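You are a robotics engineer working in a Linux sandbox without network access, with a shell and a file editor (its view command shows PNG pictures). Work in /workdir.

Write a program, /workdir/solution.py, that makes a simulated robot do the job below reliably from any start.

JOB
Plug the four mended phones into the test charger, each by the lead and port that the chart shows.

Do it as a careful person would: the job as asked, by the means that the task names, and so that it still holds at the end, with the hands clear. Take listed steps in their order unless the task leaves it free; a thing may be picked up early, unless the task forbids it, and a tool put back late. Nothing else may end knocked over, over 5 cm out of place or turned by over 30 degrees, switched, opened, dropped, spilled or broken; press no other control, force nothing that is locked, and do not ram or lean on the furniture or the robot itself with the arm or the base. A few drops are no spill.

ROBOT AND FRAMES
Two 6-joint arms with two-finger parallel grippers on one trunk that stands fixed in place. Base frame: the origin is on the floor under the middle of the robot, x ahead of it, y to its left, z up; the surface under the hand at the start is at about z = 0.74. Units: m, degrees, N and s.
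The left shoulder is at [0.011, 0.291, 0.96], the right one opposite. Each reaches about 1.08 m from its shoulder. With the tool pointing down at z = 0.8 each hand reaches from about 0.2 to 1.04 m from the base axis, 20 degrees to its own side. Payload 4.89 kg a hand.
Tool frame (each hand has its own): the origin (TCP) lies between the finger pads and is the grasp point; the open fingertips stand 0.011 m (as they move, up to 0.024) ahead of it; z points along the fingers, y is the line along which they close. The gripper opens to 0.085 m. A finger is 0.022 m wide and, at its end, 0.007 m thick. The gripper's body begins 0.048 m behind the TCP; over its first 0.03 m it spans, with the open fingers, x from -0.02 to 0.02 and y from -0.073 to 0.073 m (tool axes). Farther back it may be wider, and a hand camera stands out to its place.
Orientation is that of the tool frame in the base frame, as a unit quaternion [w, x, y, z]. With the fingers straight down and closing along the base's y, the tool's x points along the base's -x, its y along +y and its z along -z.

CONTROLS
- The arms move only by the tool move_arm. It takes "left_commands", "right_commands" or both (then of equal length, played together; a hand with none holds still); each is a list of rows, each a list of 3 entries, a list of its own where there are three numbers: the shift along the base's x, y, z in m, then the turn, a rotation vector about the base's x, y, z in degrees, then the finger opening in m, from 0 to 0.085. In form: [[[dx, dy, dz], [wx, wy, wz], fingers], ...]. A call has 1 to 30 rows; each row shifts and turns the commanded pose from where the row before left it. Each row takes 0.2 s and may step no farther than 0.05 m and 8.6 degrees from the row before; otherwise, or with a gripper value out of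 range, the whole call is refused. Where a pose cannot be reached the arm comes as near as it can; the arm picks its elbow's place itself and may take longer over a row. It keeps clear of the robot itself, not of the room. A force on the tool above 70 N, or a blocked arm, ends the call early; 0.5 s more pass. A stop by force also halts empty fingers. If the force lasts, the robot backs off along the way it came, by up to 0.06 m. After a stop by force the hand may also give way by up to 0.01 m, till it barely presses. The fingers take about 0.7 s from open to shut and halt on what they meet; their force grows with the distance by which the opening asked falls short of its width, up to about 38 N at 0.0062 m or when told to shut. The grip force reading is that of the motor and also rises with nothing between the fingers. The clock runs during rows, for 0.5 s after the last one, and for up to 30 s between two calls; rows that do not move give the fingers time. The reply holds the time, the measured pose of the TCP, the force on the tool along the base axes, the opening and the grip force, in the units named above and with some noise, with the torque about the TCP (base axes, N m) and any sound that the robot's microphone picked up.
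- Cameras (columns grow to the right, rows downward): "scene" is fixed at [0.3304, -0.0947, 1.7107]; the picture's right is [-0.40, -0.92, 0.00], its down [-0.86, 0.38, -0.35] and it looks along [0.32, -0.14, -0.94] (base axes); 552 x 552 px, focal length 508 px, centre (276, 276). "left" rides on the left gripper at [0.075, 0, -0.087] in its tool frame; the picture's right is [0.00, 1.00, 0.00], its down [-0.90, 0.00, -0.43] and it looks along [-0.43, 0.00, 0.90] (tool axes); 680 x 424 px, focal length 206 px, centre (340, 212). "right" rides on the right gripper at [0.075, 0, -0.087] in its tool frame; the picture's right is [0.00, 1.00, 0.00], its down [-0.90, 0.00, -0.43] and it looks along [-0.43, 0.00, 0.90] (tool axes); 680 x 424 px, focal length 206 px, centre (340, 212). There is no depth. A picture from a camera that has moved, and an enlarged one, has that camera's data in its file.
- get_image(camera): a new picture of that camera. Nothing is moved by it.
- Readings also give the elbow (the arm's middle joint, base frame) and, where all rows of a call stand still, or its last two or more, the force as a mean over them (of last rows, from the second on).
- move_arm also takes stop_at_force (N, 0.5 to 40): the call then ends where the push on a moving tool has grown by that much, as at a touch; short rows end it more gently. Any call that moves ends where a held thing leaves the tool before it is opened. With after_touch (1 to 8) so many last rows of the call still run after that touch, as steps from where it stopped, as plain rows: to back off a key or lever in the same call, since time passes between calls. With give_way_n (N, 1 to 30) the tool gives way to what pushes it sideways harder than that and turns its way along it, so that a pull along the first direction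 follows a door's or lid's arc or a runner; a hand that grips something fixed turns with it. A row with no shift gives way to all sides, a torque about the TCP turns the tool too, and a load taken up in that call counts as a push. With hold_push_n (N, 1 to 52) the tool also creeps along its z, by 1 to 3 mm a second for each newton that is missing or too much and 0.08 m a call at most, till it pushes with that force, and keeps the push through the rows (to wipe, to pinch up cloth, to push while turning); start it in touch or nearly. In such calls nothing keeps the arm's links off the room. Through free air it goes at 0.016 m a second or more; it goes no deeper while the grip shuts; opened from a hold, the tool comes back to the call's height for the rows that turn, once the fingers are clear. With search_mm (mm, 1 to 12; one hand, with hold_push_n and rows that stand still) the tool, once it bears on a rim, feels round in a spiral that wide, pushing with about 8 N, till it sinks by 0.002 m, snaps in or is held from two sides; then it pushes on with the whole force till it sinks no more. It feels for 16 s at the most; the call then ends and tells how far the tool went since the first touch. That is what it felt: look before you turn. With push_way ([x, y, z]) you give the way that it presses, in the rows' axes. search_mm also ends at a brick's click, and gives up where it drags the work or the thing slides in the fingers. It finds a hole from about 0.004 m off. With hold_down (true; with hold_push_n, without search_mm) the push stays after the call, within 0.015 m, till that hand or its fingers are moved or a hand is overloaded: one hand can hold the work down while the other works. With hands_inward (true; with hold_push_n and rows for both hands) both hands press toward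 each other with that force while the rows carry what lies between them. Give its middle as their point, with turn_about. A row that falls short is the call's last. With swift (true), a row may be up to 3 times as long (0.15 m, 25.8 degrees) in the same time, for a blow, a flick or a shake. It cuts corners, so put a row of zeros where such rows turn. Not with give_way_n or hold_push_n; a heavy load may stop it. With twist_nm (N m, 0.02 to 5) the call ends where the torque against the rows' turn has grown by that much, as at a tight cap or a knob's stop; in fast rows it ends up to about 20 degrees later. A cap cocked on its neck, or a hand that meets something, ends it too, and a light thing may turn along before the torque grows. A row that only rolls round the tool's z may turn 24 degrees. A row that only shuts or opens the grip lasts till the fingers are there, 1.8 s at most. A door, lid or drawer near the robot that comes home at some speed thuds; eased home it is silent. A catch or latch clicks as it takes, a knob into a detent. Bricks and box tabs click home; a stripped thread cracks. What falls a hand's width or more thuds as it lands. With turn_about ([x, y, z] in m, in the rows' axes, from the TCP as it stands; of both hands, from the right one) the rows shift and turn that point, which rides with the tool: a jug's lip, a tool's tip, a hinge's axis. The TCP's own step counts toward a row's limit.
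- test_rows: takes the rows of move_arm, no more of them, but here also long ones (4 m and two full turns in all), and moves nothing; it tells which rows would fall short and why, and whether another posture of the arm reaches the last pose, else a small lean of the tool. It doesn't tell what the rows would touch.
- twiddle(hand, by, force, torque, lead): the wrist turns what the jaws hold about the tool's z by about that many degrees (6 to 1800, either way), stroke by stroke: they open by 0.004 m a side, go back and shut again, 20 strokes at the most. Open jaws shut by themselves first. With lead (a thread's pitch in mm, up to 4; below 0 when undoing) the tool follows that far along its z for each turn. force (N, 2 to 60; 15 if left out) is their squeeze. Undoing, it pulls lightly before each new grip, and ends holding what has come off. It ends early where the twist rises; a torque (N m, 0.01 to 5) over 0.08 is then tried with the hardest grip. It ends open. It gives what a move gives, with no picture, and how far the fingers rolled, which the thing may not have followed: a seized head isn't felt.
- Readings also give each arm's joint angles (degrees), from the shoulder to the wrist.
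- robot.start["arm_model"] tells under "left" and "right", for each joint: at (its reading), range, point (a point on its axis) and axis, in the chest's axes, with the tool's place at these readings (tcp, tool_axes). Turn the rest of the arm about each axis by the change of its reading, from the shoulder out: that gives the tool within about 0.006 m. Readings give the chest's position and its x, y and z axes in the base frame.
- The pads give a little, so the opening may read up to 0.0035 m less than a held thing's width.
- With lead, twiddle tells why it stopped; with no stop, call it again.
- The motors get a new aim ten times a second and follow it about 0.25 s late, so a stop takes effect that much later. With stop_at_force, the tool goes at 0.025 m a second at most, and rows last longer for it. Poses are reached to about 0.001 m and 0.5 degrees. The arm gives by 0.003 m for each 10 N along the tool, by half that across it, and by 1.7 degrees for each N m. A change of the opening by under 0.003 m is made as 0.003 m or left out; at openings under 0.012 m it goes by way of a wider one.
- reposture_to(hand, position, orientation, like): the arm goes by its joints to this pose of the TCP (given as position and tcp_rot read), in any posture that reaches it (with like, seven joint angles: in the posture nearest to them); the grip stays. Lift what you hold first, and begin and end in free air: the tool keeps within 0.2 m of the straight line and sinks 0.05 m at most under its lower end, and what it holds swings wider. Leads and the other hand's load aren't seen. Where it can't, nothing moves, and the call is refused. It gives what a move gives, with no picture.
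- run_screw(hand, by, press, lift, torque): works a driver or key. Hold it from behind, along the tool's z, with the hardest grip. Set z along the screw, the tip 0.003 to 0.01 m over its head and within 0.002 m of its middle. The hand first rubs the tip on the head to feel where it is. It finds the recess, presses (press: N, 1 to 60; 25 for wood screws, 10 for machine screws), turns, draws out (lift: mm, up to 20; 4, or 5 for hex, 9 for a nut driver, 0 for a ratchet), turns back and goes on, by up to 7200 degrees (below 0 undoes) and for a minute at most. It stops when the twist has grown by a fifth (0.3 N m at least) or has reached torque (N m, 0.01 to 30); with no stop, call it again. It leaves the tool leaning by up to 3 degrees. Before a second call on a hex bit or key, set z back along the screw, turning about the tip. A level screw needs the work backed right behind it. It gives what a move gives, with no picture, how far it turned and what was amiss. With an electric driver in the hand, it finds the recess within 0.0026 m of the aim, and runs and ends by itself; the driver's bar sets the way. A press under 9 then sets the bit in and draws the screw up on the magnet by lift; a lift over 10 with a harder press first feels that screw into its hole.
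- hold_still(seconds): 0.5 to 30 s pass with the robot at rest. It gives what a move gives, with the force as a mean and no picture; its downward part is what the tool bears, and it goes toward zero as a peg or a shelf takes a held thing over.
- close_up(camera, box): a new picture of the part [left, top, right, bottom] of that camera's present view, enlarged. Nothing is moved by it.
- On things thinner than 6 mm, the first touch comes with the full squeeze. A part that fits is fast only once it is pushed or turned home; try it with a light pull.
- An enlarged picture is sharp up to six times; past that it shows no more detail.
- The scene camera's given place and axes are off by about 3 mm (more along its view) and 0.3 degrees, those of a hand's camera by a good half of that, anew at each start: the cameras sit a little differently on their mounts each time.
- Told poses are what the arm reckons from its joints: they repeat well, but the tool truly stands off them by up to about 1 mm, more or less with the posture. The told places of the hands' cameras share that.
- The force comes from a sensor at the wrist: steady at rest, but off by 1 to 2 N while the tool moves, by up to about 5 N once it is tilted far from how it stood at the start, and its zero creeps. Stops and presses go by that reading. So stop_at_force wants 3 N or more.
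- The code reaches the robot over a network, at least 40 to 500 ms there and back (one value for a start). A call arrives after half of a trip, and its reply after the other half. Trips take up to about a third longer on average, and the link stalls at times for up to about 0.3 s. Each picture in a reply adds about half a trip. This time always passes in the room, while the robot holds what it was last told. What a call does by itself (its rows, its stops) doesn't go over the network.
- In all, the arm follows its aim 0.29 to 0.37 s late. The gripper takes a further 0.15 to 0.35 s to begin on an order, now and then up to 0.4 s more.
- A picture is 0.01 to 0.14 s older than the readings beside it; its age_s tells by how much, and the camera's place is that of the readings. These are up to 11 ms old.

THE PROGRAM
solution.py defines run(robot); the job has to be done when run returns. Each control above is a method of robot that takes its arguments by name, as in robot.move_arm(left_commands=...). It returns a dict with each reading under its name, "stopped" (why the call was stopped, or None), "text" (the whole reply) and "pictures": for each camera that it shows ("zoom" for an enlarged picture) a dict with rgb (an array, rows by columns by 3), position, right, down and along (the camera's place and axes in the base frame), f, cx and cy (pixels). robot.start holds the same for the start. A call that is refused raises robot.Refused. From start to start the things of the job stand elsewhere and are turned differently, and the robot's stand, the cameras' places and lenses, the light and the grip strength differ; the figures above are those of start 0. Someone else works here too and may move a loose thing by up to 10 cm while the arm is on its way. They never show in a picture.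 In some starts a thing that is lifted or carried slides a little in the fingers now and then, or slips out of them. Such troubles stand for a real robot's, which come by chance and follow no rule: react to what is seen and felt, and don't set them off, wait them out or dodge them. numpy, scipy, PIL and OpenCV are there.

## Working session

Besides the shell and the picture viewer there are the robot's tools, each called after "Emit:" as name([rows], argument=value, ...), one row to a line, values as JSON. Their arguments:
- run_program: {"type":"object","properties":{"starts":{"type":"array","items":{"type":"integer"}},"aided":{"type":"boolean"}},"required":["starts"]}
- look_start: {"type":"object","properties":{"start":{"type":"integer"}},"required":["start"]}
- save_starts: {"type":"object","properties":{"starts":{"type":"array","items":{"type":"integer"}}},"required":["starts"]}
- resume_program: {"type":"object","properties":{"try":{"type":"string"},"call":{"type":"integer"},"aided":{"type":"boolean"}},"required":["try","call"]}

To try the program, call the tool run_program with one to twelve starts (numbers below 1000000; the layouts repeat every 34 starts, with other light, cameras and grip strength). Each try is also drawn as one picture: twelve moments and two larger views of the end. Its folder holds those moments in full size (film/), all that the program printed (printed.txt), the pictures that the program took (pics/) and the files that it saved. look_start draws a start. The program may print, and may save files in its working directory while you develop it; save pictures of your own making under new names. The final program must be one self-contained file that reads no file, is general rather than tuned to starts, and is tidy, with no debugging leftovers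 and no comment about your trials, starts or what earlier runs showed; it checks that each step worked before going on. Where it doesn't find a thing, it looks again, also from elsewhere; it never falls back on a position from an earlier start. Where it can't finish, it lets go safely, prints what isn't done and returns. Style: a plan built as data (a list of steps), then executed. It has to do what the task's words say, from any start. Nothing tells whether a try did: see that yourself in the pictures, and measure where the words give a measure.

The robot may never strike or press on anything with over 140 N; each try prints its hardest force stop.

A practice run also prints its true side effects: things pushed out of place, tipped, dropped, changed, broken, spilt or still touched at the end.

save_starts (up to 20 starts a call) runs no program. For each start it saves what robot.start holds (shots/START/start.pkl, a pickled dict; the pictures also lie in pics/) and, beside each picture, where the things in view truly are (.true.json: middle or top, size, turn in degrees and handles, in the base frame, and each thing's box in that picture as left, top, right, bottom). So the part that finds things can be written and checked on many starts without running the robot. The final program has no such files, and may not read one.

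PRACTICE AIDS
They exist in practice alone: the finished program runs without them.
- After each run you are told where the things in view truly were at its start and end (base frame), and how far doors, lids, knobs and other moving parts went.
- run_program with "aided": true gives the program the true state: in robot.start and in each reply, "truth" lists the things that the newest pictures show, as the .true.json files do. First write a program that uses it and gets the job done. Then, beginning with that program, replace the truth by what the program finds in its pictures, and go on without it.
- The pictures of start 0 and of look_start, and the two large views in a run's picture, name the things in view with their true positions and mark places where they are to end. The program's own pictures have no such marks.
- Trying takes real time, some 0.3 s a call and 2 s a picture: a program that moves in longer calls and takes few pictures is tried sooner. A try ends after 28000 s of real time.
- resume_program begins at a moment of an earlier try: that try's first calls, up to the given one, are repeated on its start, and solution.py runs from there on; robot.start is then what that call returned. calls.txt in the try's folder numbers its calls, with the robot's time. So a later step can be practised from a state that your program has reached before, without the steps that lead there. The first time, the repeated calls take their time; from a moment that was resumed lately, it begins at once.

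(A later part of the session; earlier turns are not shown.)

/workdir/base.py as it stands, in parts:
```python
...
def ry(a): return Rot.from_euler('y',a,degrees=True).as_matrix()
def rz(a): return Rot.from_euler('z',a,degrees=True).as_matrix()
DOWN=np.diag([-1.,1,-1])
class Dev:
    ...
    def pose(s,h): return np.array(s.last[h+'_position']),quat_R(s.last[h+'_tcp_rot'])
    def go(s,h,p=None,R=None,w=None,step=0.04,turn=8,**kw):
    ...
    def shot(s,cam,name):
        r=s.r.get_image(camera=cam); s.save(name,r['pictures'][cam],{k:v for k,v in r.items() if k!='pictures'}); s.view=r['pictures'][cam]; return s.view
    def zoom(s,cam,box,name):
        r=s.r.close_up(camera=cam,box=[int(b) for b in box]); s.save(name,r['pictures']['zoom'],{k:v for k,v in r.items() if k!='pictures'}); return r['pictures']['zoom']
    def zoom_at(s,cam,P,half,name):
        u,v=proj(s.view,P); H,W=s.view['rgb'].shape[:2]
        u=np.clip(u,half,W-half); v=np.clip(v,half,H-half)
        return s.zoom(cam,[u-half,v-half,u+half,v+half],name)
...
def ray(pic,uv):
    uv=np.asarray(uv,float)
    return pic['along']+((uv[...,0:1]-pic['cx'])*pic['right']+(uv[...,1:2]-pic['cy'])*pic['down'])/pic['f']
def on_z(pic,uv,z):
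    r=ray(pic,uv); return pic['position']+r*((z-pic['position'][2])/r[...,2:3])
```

Emit:
run_program(starts=[0], aided=true)

```text
start 0: the program ran to its end; ended at 16 s after 17 calls; force stops 0; side effects: none; picture: runs/004_start0/film.png
truly, at the start (base frame, m): yellow lead middle [0.534, -0.126, 0.743]; wide yellow plug middle [0.627, -0.091, 0.744], turned -80.0 degrees; slim yellow plug middle [0.636, -0.139, 0.744], turned -86.0 degrees; blue lead middle [0.534, -0.196, 0.742]; wide blue plug middle [0.636, -0.194, 0.744], turned -104.0 degrees; slim blue plug middle [0.624, -0.243, 0.744], turned -104.0 degrees; orange lead middle [0.483, -0.274, 0.742]; wide orange plug middle [0.584, -0.284, 0.744], turned -110.0 degrees; slim orange plug middle [0.566, -0.331, 0.744], turned -110.0 degrees; red lead middle [0.644, 0.032, 0.742]; wide red plug middle [0.741, 0.064, 0.744], turned -86.0 degrees; slim red plug middle [0.744, 0.014, 0.744], turned -86.0 degrees; plus contact middle [0.622, 0.121, 0.755], turned -90.0 degrees; heat sensor middle [0.686, 0.115, 0.755], turned -90.0 degrees; white phone middle [0.803, -0.042, 0.816], turned -90.0 degrees; bridge contact middle [0.556, 0.121, 0.755], turned -90.0 degrees
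truly, at the end (base frame, m): yellow lead middle [0.534, -0.126, 0.743]; wide yellow plug middle [0.627, -0.091, 0.744], turned -80.0 degrees; slim yellow plug middle [0.636, -0.139, 0.744], turned -86.0 degrees; blue lead middle [0.534, -0.196, 0.742]; wide blue plug middle [0.636, -0.194, 0.744], turned -104.0 degrees; slim blue plug middle [0.624, -0.243, 0.744], turned -104.0 degrees; orange lead middle [0.483, -0.274, 0.742]; wide orange plug middle [0.584, -0.284, 0.744], turned -110.0 degrees; slim orange plug middle [0.566, -0.331, 0.744], turned -110.0 degrees; red lead middle [0.644, 0.032, 0.742]; wide red plug middle [0.741, 0.064, 0.744], turned -86.0 degrees; slim red plug middle [0.744, 0.014, 0.744], turned -86.0 degrees; black phone middle [0.803, -0.206, 0.816], turned -90.0 degrees; pink phone middle [0.803, -0.124, 0.816], turned -90.0 degrees; green phone middle [0.803, -0.288, 0.816], turned -90.0 degrees; white phone middle [0.803, -0.042, 0.816], turned -90.0 degrees
/workdir/runs/004_start0 ['.link', 'solution.py', 'printed.txt', 'pics'] True
go left [0.45 0.35 1.08] err [-0.0006 -0.0006 -0.0012] 0.28 J [-9.6, -16.0, 0.0, 113.0, 97.1, 89.8, -9.6] F [0.5, 0.0, -0.2] w 0.0851 None []
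time: 2.7
left_position: [0.4494, 0.3494, 1.0788]
left_tcp_rot: [0.001, 0.0, 1.0, -0.002]
left_wrist_force: [0.5, 0.0, -0.2]
left_moment: [0.03, 0.05, 0.0]
left_width: 0.0851
left_grip_force: 0.1
left_joint angles: [-9.6, -16.0, 0.0, 113.0, 97.1, 89.8, -9.6]
left_elbow: [-0.055, 0.393, 1.3679]
right_position: [0.5034, -0.4218, 1.0806]
right_tcp_rot: [0.0, -0.001, 1.0, 0.0]
right_wrist_force: [0.0, 0.0, -0.1]
right_moment: [-0.01, 0.01, -0.02]
right_width: 0.0851
right_grip_force: 0.1
right_joint angles: [-17.8, -8.8, 0.0, 107.2, 98.4, 90.0, -18.0]
right_elbow: [0.0001, -0.393, 1.38]
left joints allow a turn about the tool's z of: [160.0, -180.0]
chest position: [-0.0001, 0.0, 0.96]
chest axes: [[1.0, 0.0001, 0.0], [-0.0001, 1.0, -0.0001], [0.0, 0.0001, 1.0]]
go right [ 0.72  -0.165  0.93 ] err [ 0.0002  0.0001 -0.0005] 0.28 J [10.2, 32.9, 0.0, 78.8, 111.6, 90.1, 10.1] F [0.1, -0.1, -0.3] w 0.0851 None []
{'position': array([ 0.6447, -0.1655,  1.0174]), 'right': array([-0.0024,  1.    , -0.0013]), 'down': array([0.9032, 0.0027, 0.429 ]), 'along': array([ 0.429 , -0.0002, -0.9032]), 'f': 436.8, 'cx': 579.6, 'cy': 127.2, 'age_s': 0.036, 'rgb': (424, 680, 3)}
go right [ 0.72  -0.165  0.85 ] err [ 0.     -0.0003  0.0006] 0.36 J [10.2, 37.7, 0.0, 83.7, 121.4, 90.1, 10.6] F [0.2, 0.3, -0.1] w 0.0851 None []
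go right [ 0.72  -0.165  0.95 ] err [ 0.0001 -0.0002 -0.0005] 0.36 J [10.2, 31.8, 0.0, 77.6, 109.7, 90.0, 10.1] F [0.2, -0.1, -1.0] w 0.0851 None []
go right [ 0.8   -0.165  0.95 ] err [ 0.0003  0.0002 -0.0005] 0.47 J [9.1, 42.9, 0.0, 58.8, 101.3, 89.8, 8.9] F [-0.5, 0.2, 0.0] w 0.0851 None []
{'position': array([ 0.7248, -0.1653,  1.0379]), 'right': array([-0.0023,  1.    ,  0.0023]), 'down': array([0.905 , 0.0011, 0.4254]), 'along': array([ 0.4254,  0.003 , -0.905 ]), 'f': 500.4, 'cx': 340.0, 'cy': 362.6, 'age_s': 0.054, 'rgb': (424, 680, 3)}
```

```bash
cd /workdir; cat > grid.py <<'E'
import sys,cv2,numpy as np
out,nc=sys.argv[1],int(sys.argv[2]); fs=sys.argv[3:]
ims=[cv2.imread(f) for f in fs]
H=max(i.shape[0] for i in ims); W=max(i.shape[1] for i in ims)
nr=-(-len(ims)//nc); G=np.zeros((nr*H,nc*W,3),np.uint8)
for k,(im,f) in enumerate(zip(ims,fs)):
    cv2.putText(im,f.split('/')[-1][:-4],(4,16),0,0.55,(0,255,255),1)
    G[k//nc*H:k//nc*H+im.shape[0],k%nc*W:k%nc*W+im.shape[1]]=im
cv2.imwrite(out,G)
E
cd runs/004_start0; ls . pics film; python3 ../../grid.py ../../tmp/g.png 2 b.png b1.png b2.png b3.png c.png c1.png
```

```text
.:
a.pkl
a.png
a1.pkl
a1.png
b.pkl
b.png
b1.pkl
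b1.png
b2.pkl
b2.png
b3.pkl
b3.png
c.pkl
c.png
c1.pkl
c1.png
c2.pkl
c2.png
c3.pkl
c3.png
c4.pkl
c4.png
calls.txt
film
film.png
pics
printed.txt
s.pkl
s.png
solution.py

film:
00_0s.png
01_0s.png
02_6s.png
03_6s.png
04_6s.png
05_6s.png
06_6s.png
07_12s.png
08_12s.png
09_12s.png
10_16s.png
11_16s.png

pics:
000_left.json
000_left.png
000_right.json
000_right.png
000_scene.json
000_scene.png
004_right.json
004_right.png
005_scene.json
005_scene.png
006_zoom.json
006_zoom.png
008_right.json
008_right.png
009_zoom.json
009_zoom.png
010_zoom.json
010_zoom.png
011_zoom.json
011_zoom.png
015_right.json
015_right.png
016_zoom.json
016_zoom.png
017_zoom.json
017_zoom.png
018_zoom.json
018_zoom.png
019_zoom.json
019_zoom.png
```

View /workdir/tmp/g.png

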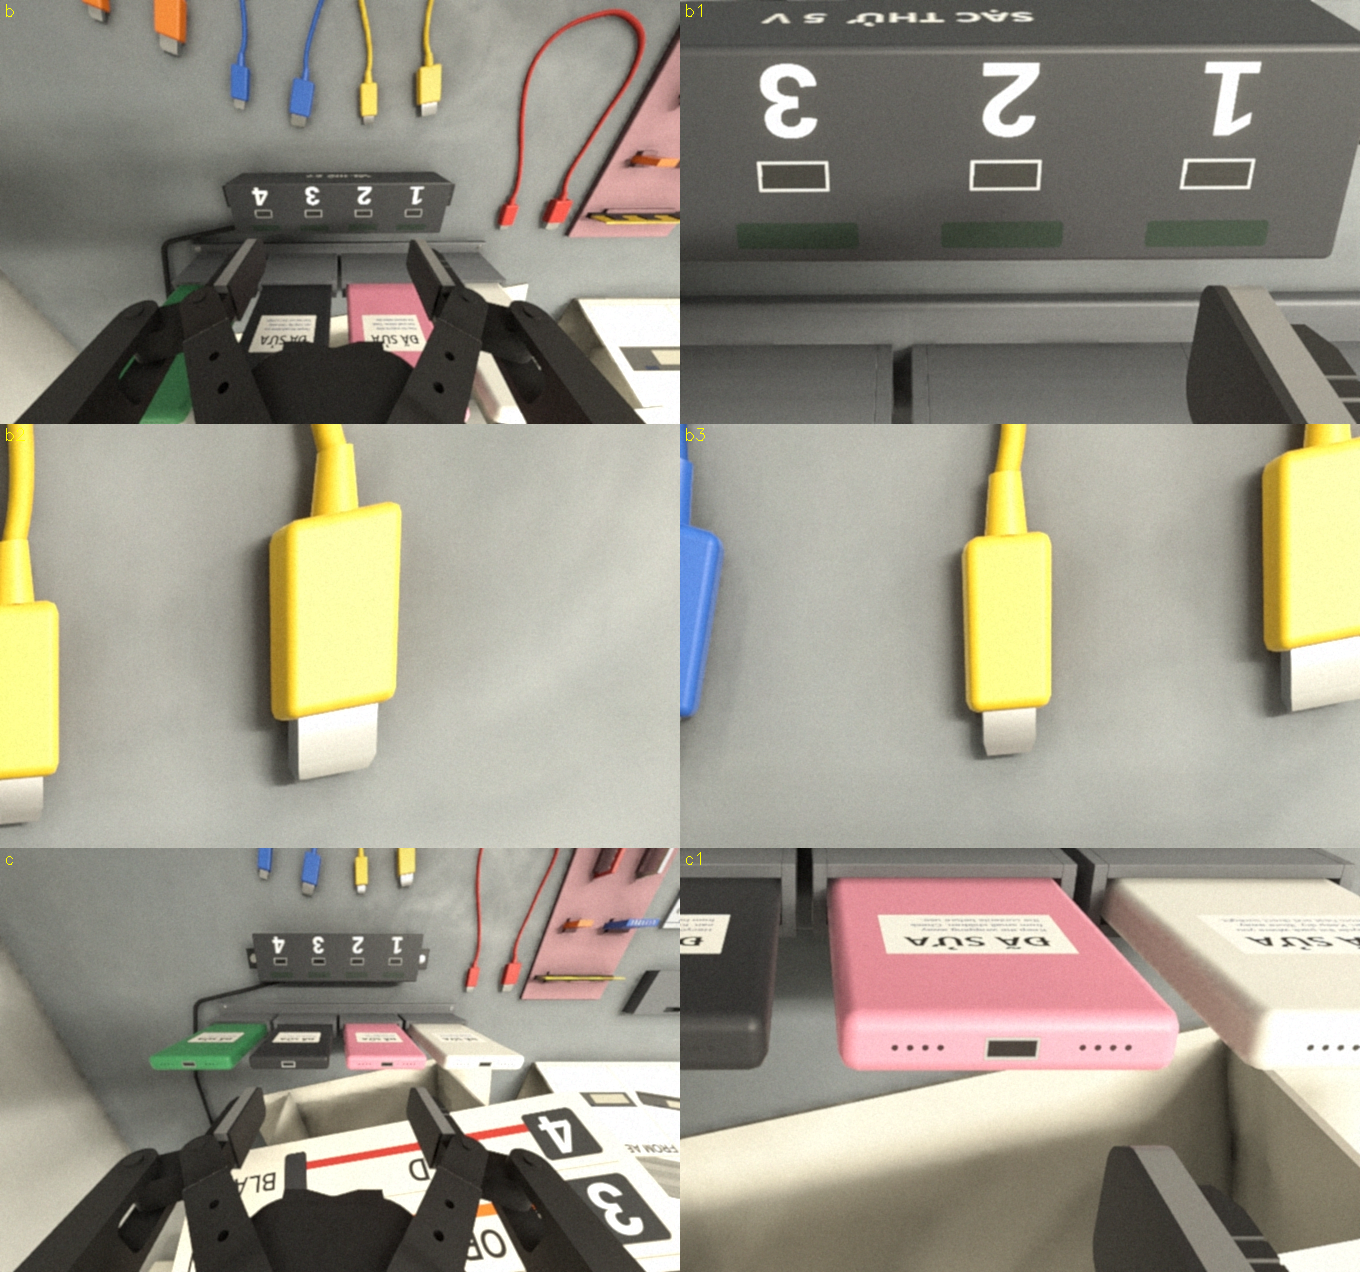

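```bash
cd /workdir; cat > tmp/meas.py <<'E'
import sys; sys.path.insert(0,'/workdir')
from base import *
L=lambda n: pickle.load(open(f'runs/004_start0/{n}.pkl','rb'))[0]
b,b1,b2,b3,c,c1,c2,a,a1=map(L,'b b1 b2 b3 c c1 c2 a a1'.split())
def tri(obs):
    A=np.zeros((3,3));B=np.zeros(3)
    for p,uv in obs:
        r=ray(p,uv);r/=np.linalg.norm(r);M=np.eye(3)-np.outer(r,r);A+=M;B+=M@p['position']
    return np.linalg.solve(A,B)
for ub,uc in (((414,213),(397,112)),((363,213.5),(358,113)),((313,213.5),(319,113)),((263,214),(280,113.5))):
    print(tri([(b,ub),(c,uc)]))
for z in (0.77,0.775,0.78):
  print(z,on_z(b1,[[113.5,176],[325.5,175],[537,173]],z)); print(on_z(b1,[[289,159],[362,159],[362,191],[289,191],[300,47],[300,258],[262,224],[383,247]],z))
print('phone',on_z(c1,[[332,200],[306,190],[359,190],[358,212],[305,212]],0.886))
print('wide',on_z(b2,[[283,106],[400,78],[396,272],[283,296]],0.749), on_z(b2,[[300,283],[378,278],[377,340],[299,355]],0.7467), on_z(b2,[[335,20],[335,88]],0.7455))
print('slim',on_z(b3,[[286,112],[371,108],[371,285],[288,288]],0.748), on_z(b3,[[304,288],[356,286],[356,328],[304,331]],0.7453), on_z(b3,[[326,47],[326,108]],0.7455))
E
python3 tmp/meas.py; python3 grid.py tmp/g.png 2 runs/004_start0/{c2,c3,s,film/05_6s}.png
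```

```text
[ 0.7217 -0.1009  0.7786]
[ 0.7227 -0.1448  0.7773]
[ 0.7227 -0.1887  0.7768]
[ 0.7235 -0.2332  0.7756]
0.77 [[ 0.726  -0.1893  0.77  ]
 [ 0.726  -0.144   0.77  ]
 [ 0.7258 -0.099   0.77  ]]
[[ 0.7222 -0.1519  0.77  ]
 [ 0.7223 -0.1365  0.77  ]
 [ 0.7299 -0.136   0.77  ]
 [ 0.7298 -0.1517  0.77  ]
 [ 0.6976 -0.1504  0.77  ]
 [ 0.7466 -0.1489  0.77  ]
 [ 0.7379 -0.1575  0.77  ]
 [ 0.7439 -0.1305  0.77  ]]
0.775 [[ 0.7236 -0.1886  0.775 ]
 [ 0.7236 -0.1447  0.775 ]
 [ 0.7234 -0.101   0.775 ]]
[[ 0.7199 -0.1523  0.775 ]
 [ 0.72   -0.1373  0.775 ]
 [ 0.7274 -0.1369  0.775 ]
 [ 0.7273 -0.1521  0.775 ]
 [ 0.696  -0.1508  0.775 ]
 [ 0.7436 -0.1493  0.775 ]
 [ 0.7351 -0.1577  0.775 ]
 [ 0.7409 -0.1315  0.775 ]]
0.78 [[ 0.7212 -0.1878  0.78  ]
 [ 0.7212 -0.1453  0.78  ]
 [ 0.721  -0.1029  0.78  ]]
[[ 0.7176 -0.1527  0.78  ]
 [ 0.7177 -0.1382  0.78  ]
 [ 0.7248 -0.1377  0.78  ]
 [ 0.7247 -0.1525  0.78  ]
 [ 0.6945 -0.1512  0.78  ]
 [ 0.7405 -0.1498  0.78  ]
 [ 0.7323 -0.1579  0.78  ]
 [ 0.738  -0.1325  0.78  ]]
phone [[ 0.8001 -0.126   0.886 ]
 [ 0.7979 -0.1312  0.886 ]
 [ 0.7979 -0.121   0.886 ]
 [ 0.8027 -0.1207  0.886 ]
 [ 0.8027 -0.131   0.886 ]]
wide [[ 0.6142 -0.1044  0.749 ]
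 [ 0.611  -0.0882  0.749 ]
 [ 0.6353 -0.0839  0.749 ]
 [ 0.6385 -0.1005  0.749 ]] [[ 0.6366 -0.0974  0.7467]
 [ 0.636  -0.0855  0.7467]
 [ 0.6447 -0.0839  0.7467]
 [ 0.6467 -0.0959  0.7467]] [[ 0.6035 -0.0975  0.7455]
 [ 0.6115 -0.096   0.7455]]
slim [[ 0.623  -0.1484  0.748 ]
 [ 0.6226 -0.1359  0.748 ]
 [ 0.6463 -0.1342  0.748 ]
 [ 0.6467 -0.1472  0.748 ]] [[ 0.6467 -0.1444  0.7453]
 [ 0.6465 -0.1362  0.7453]
 [ 0.6526 -0.1358  0.7453]
 [ 0.653  -0.1442  0.7453]] [[ 0.6146 -0.1427  0.7455]
 [ 0.6222 -0.1422  0.7455]]
```

View /workdir/runs/004_start0/film.png

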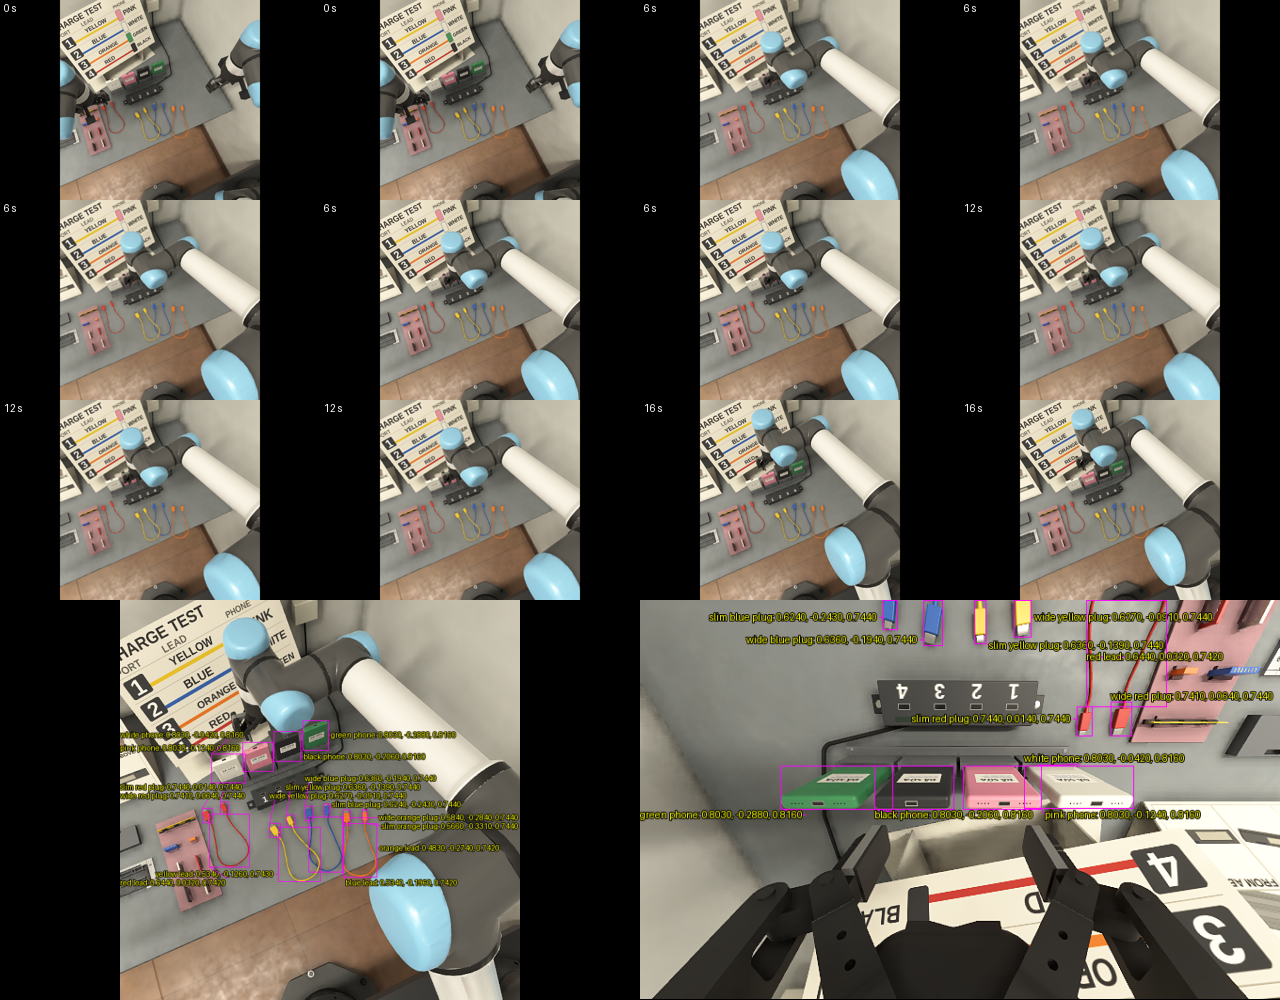

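```bash
cd /workdir; cat >> base.py <<'E'

class Kin:
    def __init__(s,start,h):
        m=start['arm_model'][h]; keep=[0,1,3,4,5,6]
        C=np.array(start['chest axes']).T; o=np.array(start['chest position'])
        s.at=np.array(m['at'])[keep]; s.rng=np.array(m['range'])[keep]
        s.pt=np.array(m['point'])[keep]@C.T+o; s.ax=np.array(m['axis'])[keep]@C.T
        s.ax/=np.linalg.norm(s.ax,axis=1)[:,None]
        s.tcp=C@np.array(m['tcp'])+o; s.R=Rot.from_matrix(C@np.array(m['tool_axes']).T).as_matrix()
    def fk(s,q):
        R=np.eye(3); t=np.zeros(3); pts=[]; axs=[]
        Rs=Rot.from_rotvec(s.ax*np.radians(q-s.at)[:,None]).as_matrix()
        for i in range(6):
            pts.append(R@s.pt[i]+t); axs.append(R@s.ax[i])
            t=t+R@(s.pt[i]-Rs[i]@s.pt[i]); R=R@Rs[i]
        return R@s.tcp+t,R@s.R,np.array(pts),np.array(axs)
    def ik(s,p,R,q):
        q=np.array(q,float)
        for _ in range(40):
            p1,R1,pts,axs=s.fk(q)
            e=np.r_[p-p1,0.3*Rot.from_matrix(R@R1.T).as_rotvec()]
            if np.linalg.norm(e)<1e-4: return q
            J=np.r_[np.cross(axs,p1-pts).T,0.3*axs.T]
            dq=J.T@np.linalg.solve(J@J.T+1e-5*np.eye(6),e)
            q=q+np.degrees(dq*min(1,0.35/np.abs(dq).max()))
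        return None
def tool(yaw,tilt,roll=0):
    return rz(yaw)@ry(-tilt)@DOWN@rz(roll)
E
cat > tmp/k.py <<'E'
import sys; sys.path.insert(0,'/workdir')
from base import *
st=pickle.load(open('shots/0/start.pkl','rb'))
K=Kin(st,'right')
print(K.fk(np.array([10.2, 32.9, 78.8, 111.6, 90.1, 10.1]))[:3])
q0=np.array([10.2, 32.9, 78.8, 111.6, 90.1, 10.1])
for name,p,yaw,t in (('pick',[0.627,-0.091,0.765],10,50),('port',[0.725,-0.099,0.81],0,40),('port4',[0.825,-0.331,0.81],0,40),('ph',[0.903,-0.042,0.92],0,40),('ph4',[0.903,-0.388,0.92],0,40),('red',[0.875,0.03,0.765],-23,50),('or',[0.56,-0.39,0.765],10,50),('or',[0.8,-0.45,0.765],37,50),('or',[0.68,-0.47,0.765],-30,50)):
    q=K.ik(np.array(p),tool(yaw,t),q0); print(name,q, None if q is None else K.fk(q)[2][2:].round(2).tolist())
# walls
for s in (0,21,26,28,1):
    pass
p=st['pictures']['right']
print(on_z(p,[[253,124],[680,128],[285,345]],0.74), on_z(p,[[297,5],[302,120]],0))
p=st['pictures']['scene']
print(on_z(p,[[475,302],[328,52]],0.74))
E
python3 tmp/k.py
```

```text
(array([ 0.72  , -0.1653,  0.9296]), array([[-1.    , -0.0021, -0.0013],
       [-0.0021,  1.    , -0.002 ],
       [ 0.0013, -0.002 , -1.    ]]), array([[ 0.0601, -0.4201,  0.96  ],
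       [ 0.0356, -0.2842,  0.96  ],
       [ 0.286 , -0.3722,  1.3169],
       [ 0.6445, -0.3075,  1.1719],
       [ 0.6219, -0.1825,  1.1719],
       [ 0.7202, -0.1651,  1.0717]]))
pick [ 21.6476  50.593  118.6282 218.6228  98.917    7.5616] [[0.36, -0.29, 1.23], [0.43, -0.27, 0.84], [0.38, -0.15, 0.84], [0.52, -0.11, 0.86]]
port [ 19.3464  44.3997 103.0037 185.7604 102.3114  15.0718] [[0.34, -0.31, 1.26], [0.54, -0.24, 0.93], [0.5, -0.12, 0.93], [0.63, -0.1, 0.92]]
port4 [ -4.2727  45.8289 100.1271 185.8695  87.2726  -3.2596] [[0.36, -0.44, 1.26], [0.58, -0.45, 0.93], [0.59, -0.33, 0.93], [0.73, -0.33, 0.92]]
ph [ 18.9564  53.4234  62.2701 154.1169 102.0692  14.7589] [[0.38, -0.3, 1.21], [0.71, -0.19, 1.04], [0.67, -0.07, 1.04], [0.81, -0.04, 1.03]]
ph4 [ -8.5808  41.9113  84.8583 166.4465  84.5136  -6.5778] [[0.34, -0.46, 1.28], [0.65, -0.5, 1.04], [0.67, -0.38, 1.04], [0.81, -0.39, 1.03]]
red [ 29.7275  74.1724  48.8822 158.8499 127.5754  40.2099] [[0.41, -0.21, 1.08], [0.7, -0.05, 0.86], [0.63, 0.06, 0.86], [0.77, 0.07, 0.86]]
or [-25.3869  51.3393 145.8653 241.3802  63.6842 -24.5253] [[0.36, -0.56, 1.23], [0.26, -0.51, 0.85], [0.31, -0.39, 0.85], [0.45, -0.41, 0.86]]
or [-26.1959  51.4268 102.351  182.0428  46.8765 -51.8108] [[0.36, -0.56, 1.23], [0.52, -0.64, 0.87], [0.57, -0.52, 0.87], [0.71, -0.52, 0.86]]
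or [-11.5819  49.7722 122.797  221.0676 104.0262  12.0966] [[0.38, -0.48, 1.23], [0.43, -0.49, 0.85], [0.45, -0.36, 0.85], [0.59, -0.42, 0.86]]
[[ 0.4455 -0.5896  0.74  ]
 [ 0.4506  0.2306  0.74  ]
 [ 1.1211 -0.604   0.74  ]] [[ 0.0091 -0.6083  0.    ]
 [ 0.4557 -0.6213 -0.    ]]
[[ 0.4476 -0.5811  0.74  ]
 [ 1.1397 -0.589   0.74  ]]
```

```bash
cd /workdir; cat >> base.py <<'E'
def truth(d,name):
    for t in d.last.get('truth',[]) if isinstance(d.last.get('truth'),list) else d.last['truth']['things']:
        if t['name']==name: return t
def obs(d,name,c=(0.68,-0.16,0.78),half=90):
    d.view=d.r.start['pictures']['scene']
    d.zoom_at('scene',c,half,name+'_s')
    d.zoom('left',[170,40,510,252],name+'_l')
def path(d,h,poses,**kw):
    p0,R0=d.pose(h); rows=[]
    for p,R in poses:
        p=np.array(p,float)
        rv=np.degrees(Rot.from_matrix(R@R0.T).as_rotvec()); dd=p-p0
        n=max(1,int(np.ceil(max(np.linalg.norm(dd)/0.03,np.linalg.norm(rv)/8))))
        rows+=[[list(map(float,dd/n)),list(map(float,rv/n)),d.w[h]]]*n
        p0,R0=p,R
    for i in range(0,len(rows),30):
        d.last=d.r.move_arm(**{h+'_commands':rows[i:i+30]},**kw)
        if d.last['stopped']: break
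    p1,R1=d.pose(h)
    print('path',h,p0,'err',p1-p0,round(np.degrees(Rot.from_matrix(R1@R0.T).magnitude()),2),'J',d.last[h+'_joint angles'],'F',d.last[h+'_wrist_force'],'w',d.last[h+'_width'],d.last['stopped'])
E
cat > exp.py <<'E'
def run(robot):
    d=Dev(robot)
    t=truth(d,'wide yellow plug'); print(t)
    d.go('left',[0.62,0.17,0.98],tool(-75,25))
    yaw=t['yaw']+90; dv=rz(yaw)@[1,0,0]
    c=np.array(t['centre']); p=c-0.0173*dv; p[2]=0.7648
    TH=50
    K=Kin(robot.start,'right')
    q=K.ik(p,tool(yaw,TH),[10,33,79,111,90,10]); print(q)
    roll=180 if q[5]<0 else -180
    print(K.ik(p,tool(yaw,TH,roll/3),q))
    d.w['right']=0.036
    path(d,'right',[([0.58,-0.15,0.95],tool(0,30,0))]+[([0.58,-0.15,0.92],tool(yaw,TH,roll*k/6)) for k in range(1,7)])
    R=tool(yaw,TH,180)
    d.go('right',p+[0,0,0.06],R)
    d.shot('right','a_r'); obs(d,'a')
    d.go('right',p+[0,0,0.008],R)
    d.go('right',p-[0,0,0.006],R,stop_at_force=3)
    print(d.last['text'])
    d.go('right',d.pose('right')[0]+[0,0,0.001],R)
    d.shot('right','b_r'); obs(d,'b')
    d.go('right',w=0.0)
    print(d.last['text'])
    d.shot('right','c_r')
    d.go('right',p+[0,0,0.08],R)
    d.shot('right','d_r'); obs(d,'d')
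    q=p+[0,0,0.08]
    path(d,'right',[(q,tool(yaw*(1-k/6),TH-10*k/6,roll*(1-k/6))) for k in range(1,4)])
    obs(d,'e')
    path(d,'right',[(q,tool(yaw*(1-k/6),TH-10*k/6,roll*(1-k/6))) for k in range(4,7)])
    d.shot('right','f_r'); obs(d,'f')
    d.go('right',[0.705,-0.099,0.83],tool(0,40))
    d.shot('right','g_r'); obs(d,'g')
    d.zoom('right',[255,130,425,290],'g_z')
    print(d.last['truth'])
E
cat base.py exp.py > solution.py
```

```text
(no output)
```

Emit:
run_program(starts=[0], aided=true)

```text
start 0: the program ran to its end; ended at 38 s after 31 calls; force stops 0; side effects: charge yellow lead wide is still touched; picture: runs/005_start0/film.png
truly, at the start (base frame, m): yellow lead middle [0.534, -0.126, 0.743]; wide yellow plug middle [0.627, -0.091, 0.744], turned -80.0 degrees; slim yellow plug middle [0.636, -0.139, 0.744], turned -86.0 degrees; blue lead middle [0.534, -0.196, 0.742]; wide blue plug middle [0.636, -0.194, 0.744], turned -104.0 degrees; slim blue plug middle [0.624, -0.243, 0.744], turned -104.0 degrees; orange lead middle [0.483, -0.274, 0.742]; wide orange plug middle [0.584, -0.284, 0.744], turned -110.0 degrees; slim orange plug middle [0.566, -0.331, 0.744], turned -110.0 degrees; red lead middle [0.644, 0.032, 0.742]; wide red plug middle [0.741, 0.064, 0.744], turned -86.0 degrees; slim red plug middle [0.744, 0.014, 0.744], turned -86.0 degrees; plus contact middle [0.622, 0.121, 0.755], turned -90.0 degrees; heat sensor middle [0.686, 0.115, 0.755], turned -90.0 degrees; white phone middle [0.803, -0.042, 0.816], turned -90.0 degrees; bridge contact middle [0.556, 0.121, 0.755], turned -90.0 degrees
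truly, at the end (base frame, m): yellow lead middle [0.718, -0.046, 0.805]; wide yellow plug middle [0.725, -0.099, 0.813], turned 91.0 degrees; slim yellow plug middle [0.651, -0.132, 0.747], turned 58.0 degrees; blue lead middle [0.534, -0.196, 0.742]; wide blue plug middle [0.636, -0.194, 0.744], turned -104.0 degrees; slim blue plug middle [0.624, -0.243, 0.744], turned -104.0 degrees; orange lead middle [0.483, -0.274, 0.742]; wide orange plug middle [0.584, -0.284, 0.744], turned -110.0 degrees; slim orange plug middle [0.566, -0.331, 0.744], turned -110.0 degrees; red lead middle [0.644, 0.032, 0.742]; wide red plug middle [0.741, 0.064, 0.744], turned -86.0 degrees; slim red plug middle [0.744, 0.014, 0.744], turned -86.0 degrees; pink phone middle [0.803, -0.124, 0.816], turned -90.0 degrees; white phone middle [0.803, -0.042, 0.816], turned -90.0 degrees; black phone middle [0.803, -0.206, 0.816], turned -90.0 degrees; green phone middle [0.803, -0.288, 0.816], turned -90.0 degrees
0.0171 None []
[{'name': 'yellow lead', 'centre': [0.717, -0.046, 0.807], 'corners': [[0.661, -0.117, 0.749], [0.661, -0.117, 0.749], [0.736, 0.003, 0.833], [0.734, 0.005, 0.813]], 'top_z': 0.87}, {'name': 'wide yellow plug', 'centre': [0.725, -0.099, 0.813], 'size': [0.017, 0.009, 0.043], 'yaw': 91.0, 'tilt': 0, 'foot_top_z': [0.792, 0.835]}, {'name': 'slim yellow plug', 'centre': [0.651, -0.132, 0.747], 'size': [0.013, 0.008, 0.038], 'yaw': 58.0, 'tilt': 86, 'foot_top_z': [0.74, 0.755]}, {'name': 'blue lead', 'centre': [0.534, -0.196, 0.742], 'corners': [[0.48, -0.219, 0.742], [0.606, -0.239, 0.744], [0.616, -0.189, 0.744], [0.482, -0.164, 0.742]], 'top_z': 0.744}, {'name': 'wide blue plug', 'centre': [0.636, -0.194, 0.744], 'size': [0.017, 0.009, 0.043], 'yaw': -104.0, 'tilt': 90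, 'foot_top_z': [0.74, 0.749]}, {'name': 'slim blue plug', 'centre': [0.624, -0.243, 0.744], 'size': [0.013, 0.008, 0.038], 'yaw': -104.0, 'tilt': 90, 'foot_top_z': [0.74, 0.748]}, {'name': 'orange lead', 'centre': [0.483, -0.274, 0.742], 'corners': [[0.427, -0.29, 0.741], [0.549, -0.325, 0.744], [0.564, -0.277, 0.744], [0.445, -0.228, 0.742]], 'top_z': 0.744}, {'name': 'wide orange plug', 'centre': [0.584, -0.284, 0.744], 'size': [0.017, 0.009, 0.043], 'yaw': -110.0, 'tilt': 90, 'foot_top_z': [0.74, 0.749]}, {'name': 'slim orange plug', 'centre': [0.566, -0.331, 0.744], 'size': [0.013, 0.008, 0.038], 'yaw': -110.0, 'tilt': 90, 'foot_top_z': [0.74, 0.748]}, {'name': 'red lead', 'centre': [0.644, 0.032, 0.742], 'corners': [[0.59, 0.06, 0.742], [0.596, -0.002, 0.742], [0.726, 0.013, 0.744], [0.72, 0.063, 0.744]], 'top_z': 0.744}, {'name': 'wide red plug', 'centre': [0.741, 0.064, 0.744], 'size': [0.017, 0.009, 0.043], 'yaw': -86.0, 'tilt': 90, 'foot_top_z': [0.74, 0.749]}, {'name': 'slim red plug', 'centre': [0.744, 0.014, 0.744], 'size': [0.013, 0.008, 0.038], 'yaw': -86.0, 'tilt': 90, 'foot_top_z': [0.74, 0.748]}, {'name': 'pink phone', 'centre': [0.803, -0.124, 0.816], 'size': [0.068, 0.014, 0.14], 'yaw': -90.0, 'tilt': 0, 'foot_top_z': [0.746, 0.886]}, {'name': 'white phone', 'centre': [0.803, -0.042, 0.816], 'size': [0.068, 0.014, 0.14], 'yaw': -90.0, 'tilt': 0, 'foot_top_z': [0.746, 0.886]}, {'name': 'black phone', 'centre': [0.803, -0.206, 0.816], 'size': [0.068, 0.014, 0.14], 'yaw': -90.0, 'tilt': 0, 'foot_top_z': [0.746, 0.886]}, {'name': 'green phone', 'centre': [0.803, -0.288, 0.816], 'size': [0.068, 0.014, 0.14], 'yaw': -90.0, 'tilt': 0, 'foot_top_z': [0.746, 0.886]}]
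```

```bash
cd /workdir/runs/005_start0; grep -E "^(go|path)" printed.txt; python3 ../../grid.py ../../tmp/g.png 3 a_l.png b_l.png d_l.png e_l.png f_l.png g_l.png b_r.png d_r.png f_r.png g_r.png g_z.png
```

```text
go left [0.62 0.17 0.98] err [ 0.0004 -0.0006 -0.0001] 0.39 J [1.9, 13.0, 0.0, 105.8, 126.6, 66.0, -71.8] F [0.6, 0.1, 0.5] w 0.0851 None []
path right [ 0.58 -0.15  0.92] err [-0.0006  0.0011  0.0001] 0.4 J [16.6, 22.1, 0.0, 132.7, 204.6, 95.4, -175.4] F [0.9, 0.4, -1.4] w 0.0361 None
go right [ 0.61   -0.094   0.8248] err [ 0.0006 -0.0013 -0.0007] 0.36 J [21.7, 40.8, 0.0, 123.4, 213.5, 98.6, -172.5] F [0.8, 1.0, -0.8] w 0.0361 None []
go right [ 0.61   -0.094   0.7728] err [ 0.0003 -0.0005  0.0001] 0.36 J [21.8, 48.9, 0.0, 121.6, 219.8, 98.6, -172.5] F [0.6, 1.2, -0.7] w 0.0361 None []
go right [ 0.61   -0.094   0.7588] err [ 0.0001 -0.0004  0.0041] 0.43 J [22.2, 50.7, 0.0, 121.0, 221.4, 99.5, -172.2] F [1.4, 0.9, -0.2] w 0.0361 stopped in row 1 (right hand): the force on the tool changed by as much as was asked; the commanded pose now lies on the row's line, as far along as the tool got []
go right [ 0.6101 -0.0944  0.7639] err [0.     0.0001 0.    ] 0.21 J [22.1, 50.3, 0.0, 121.1, 220.7, 99.2, -172.0] F [0.9, 0.9, -1.0] w 0.0361 None []
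go right [ 0.6101 -0.0943  0.7639] err [-0.0001  0.0001  0.    ] 0.0 J [22.1, 50.3, 0.0, 121.1, 220.7, 99.2, -172.0] F [0.4, 0.6, -1.2] w 0.0168 None []
go right [ 0.61   -0.094   0.8448] err [-0.0005  0.0002 -0.0006] 0.42 J [22.3, 37.7, 0.0, 123.5, 210.2, 99.6, -172.1] F [0.9, 1.6, -2.3] w 0.0168 None []
path right [ 0.61   -0.094   0.8448] err [0.0006 0.0006 0.0006] 0.21 J [23.6, 35.1, 0.0, 121.4, 199.9, 103.2, -76.6] F [0.7, 0.9, -1.7] w 0.0168 None
path right [ 0.61   -0.094   0.8448] err [-0.0004 -0.0013  0.    ] 0.34 J [24.3, 32.9, 0.0, 119.2, 189.2, 105.5, 19.2] F [1.1, 0.9, -1.6] w 0.0171 None
go right [ 0.705 -0.099  0.83 ] err [-0.0001  0.0004  0.0003] 0.27 J [20.1, 40.8, 0.0, 106.3, 185.5, 102.7, 15.4] F [0.6, 0.7, -1.0] w 0.0171 None []
```

View /workdir/tmp/g.png

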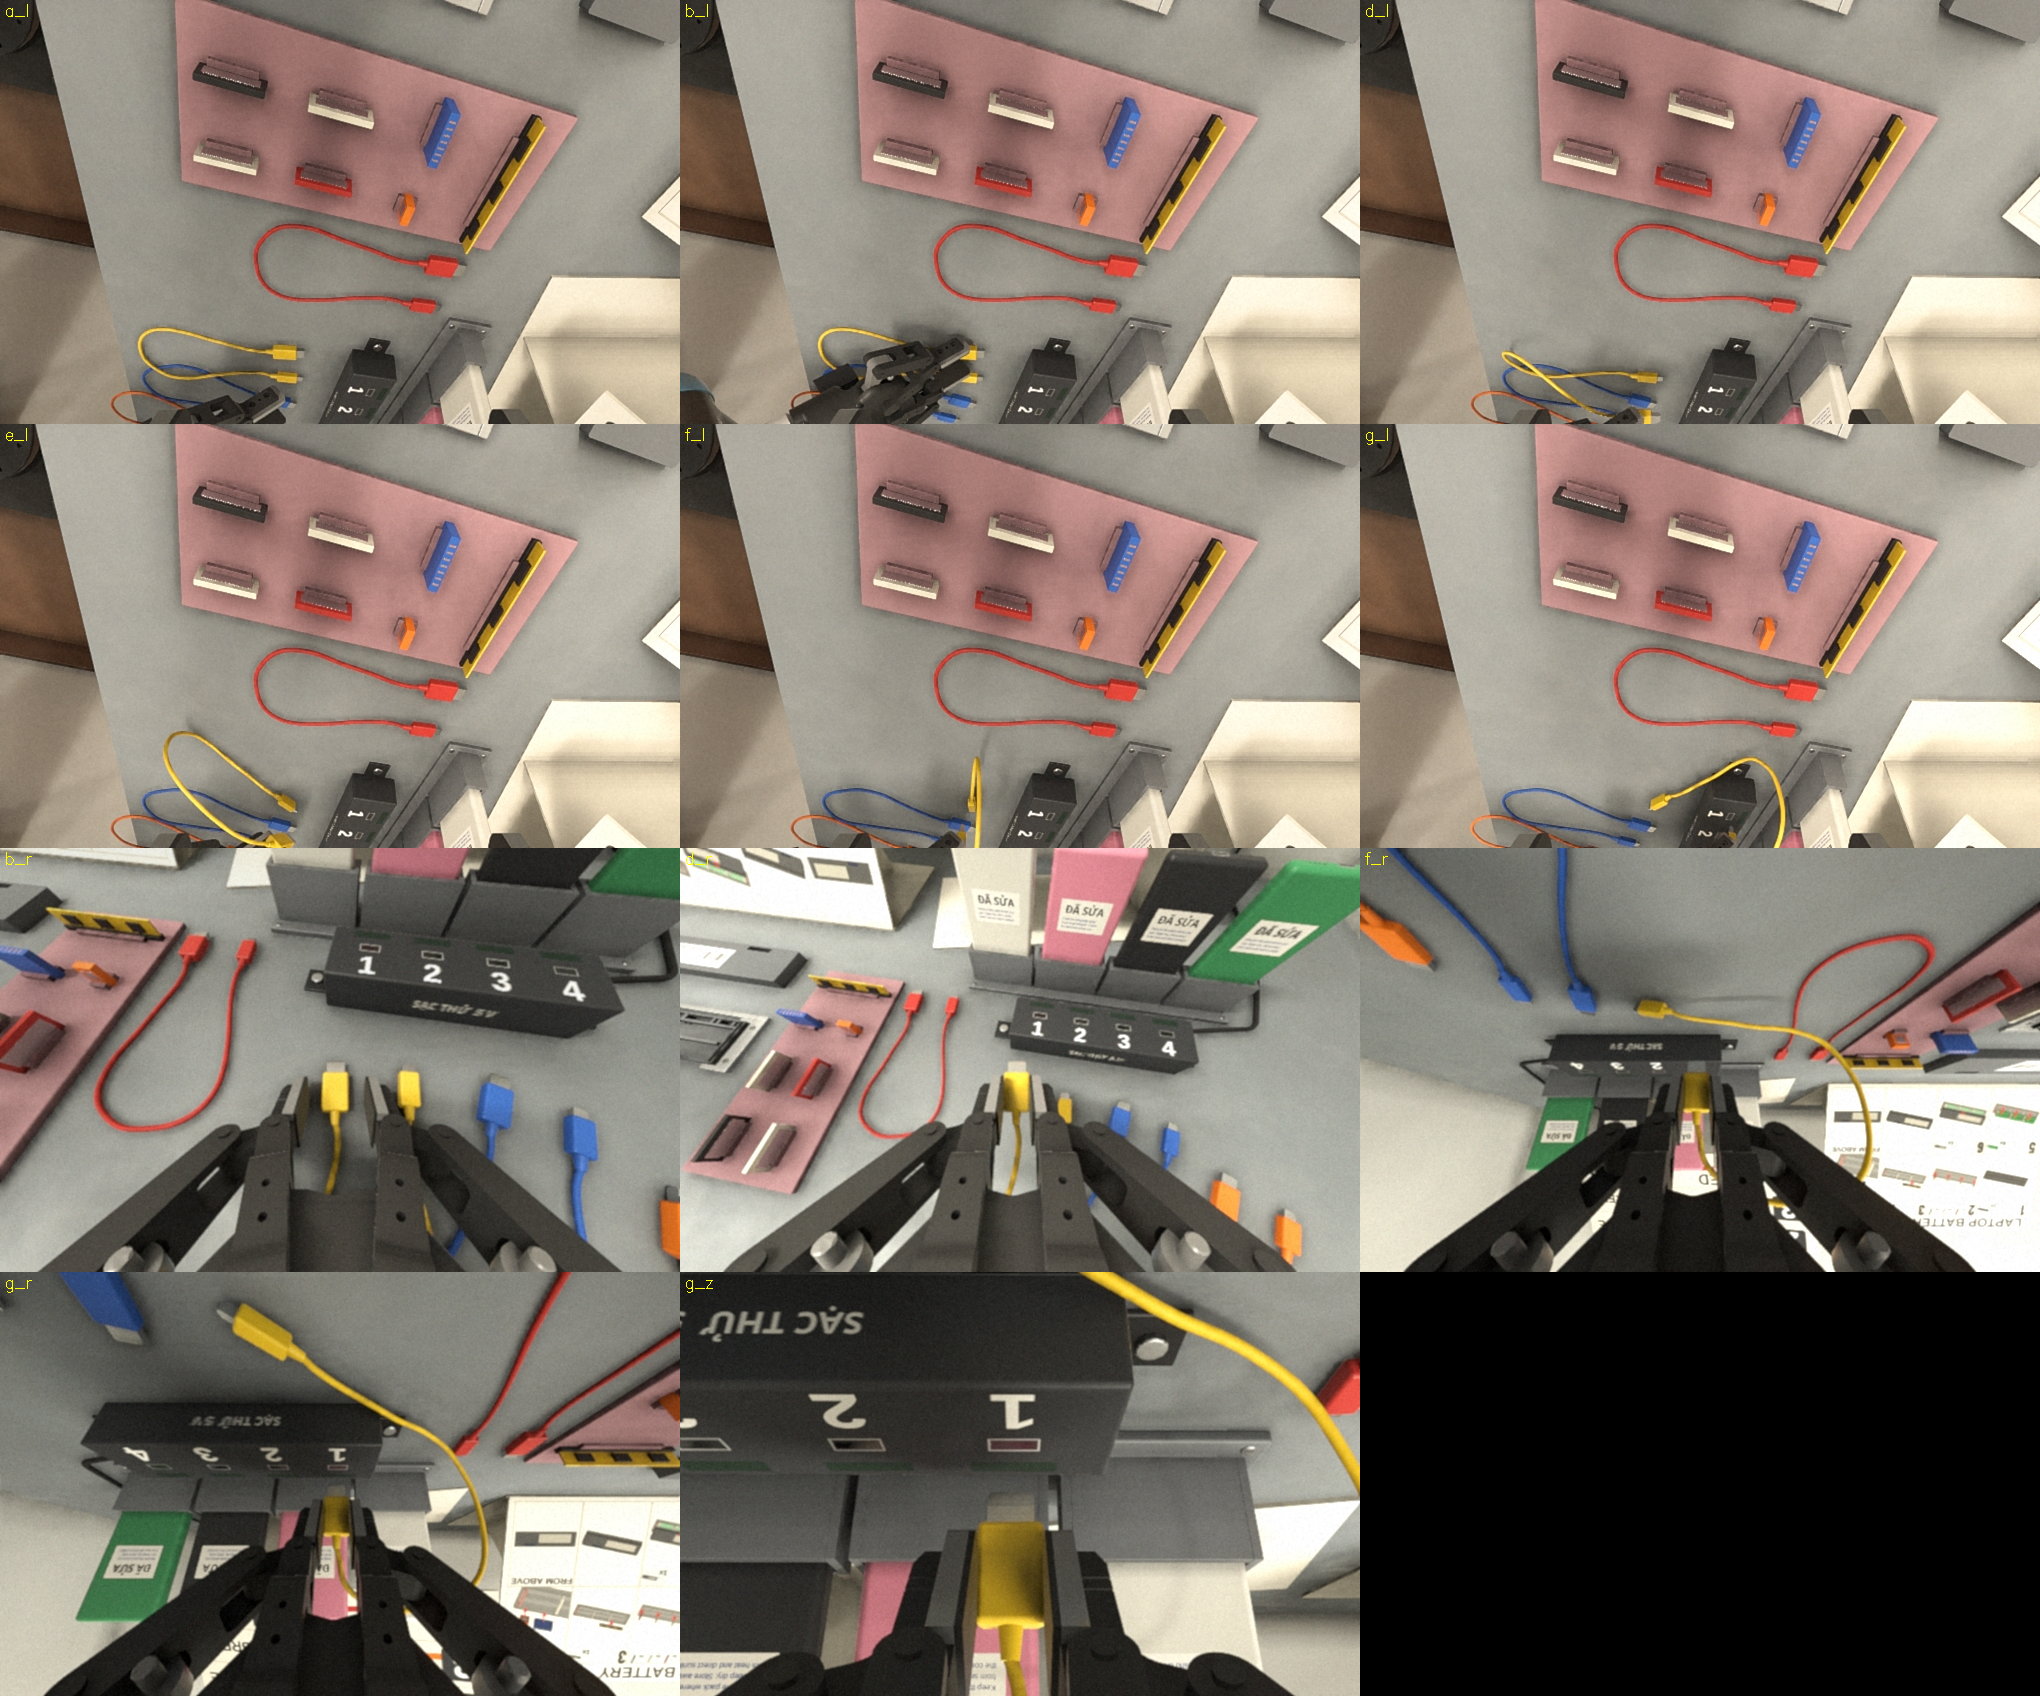

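```bash
cd /workdir; tail -8 runs/005_start0/calls.txt | cut -c1-200; cat > exp.py <<'E'
def run(robot):
    d=Dev(robot); d.w['right']=0.0
    d.go('left',[0.60,0.22,1.0],tool(-75,45))
    d.go('right',[0.705,-0.099,0.819],tool(0,40))
    d.last=robot.hold_still(seconds=0.5); print(d.last['right_wrist_force'])
    d.go('right',[0.705,-0.099,0.800],tool(0,40),step=0.002,stop_at_force=5)
    print(d.last['text'])
    d.view=d.r.start['pictures'].get('scene')
    d.zoom('right',[255,130,425,290],'a_z')
    d.last=robot.move_arm(right_commands=[[[0,0,0],[0,0,0],0.0]]*10,hold_push_n=20,push_way=[0,0,-1],search_mm=3)
    print(d.last['text'])
    d.zoom('right',[255,130,425,290],'b_z')
    d.go('right',w=0.03)
    print(d.last['text'])
    p,R=d.pose('right')
    d.go('right',p-0.06*R[:,2],R)
    d.shot('right','c_r'); d.shot('left','c_l')
    d.go('right',[0.6,-0.16,0.98],R)
    d.shot('right','d_r'); d.shot('left','d_l')
    print([t for t in d.last['truth'] if 'yellow' in t['name']])
E
cat base.py exp.py > solution.py
```

```text
24 33.7 s get_image
25 34.1 s close_up
26 34.6 s close_up
27 36.3 s move_arm
28 36.6 s get_image
29 37.1 s close_up
30 37.5 s close_up
31 38.0 s close_up
```

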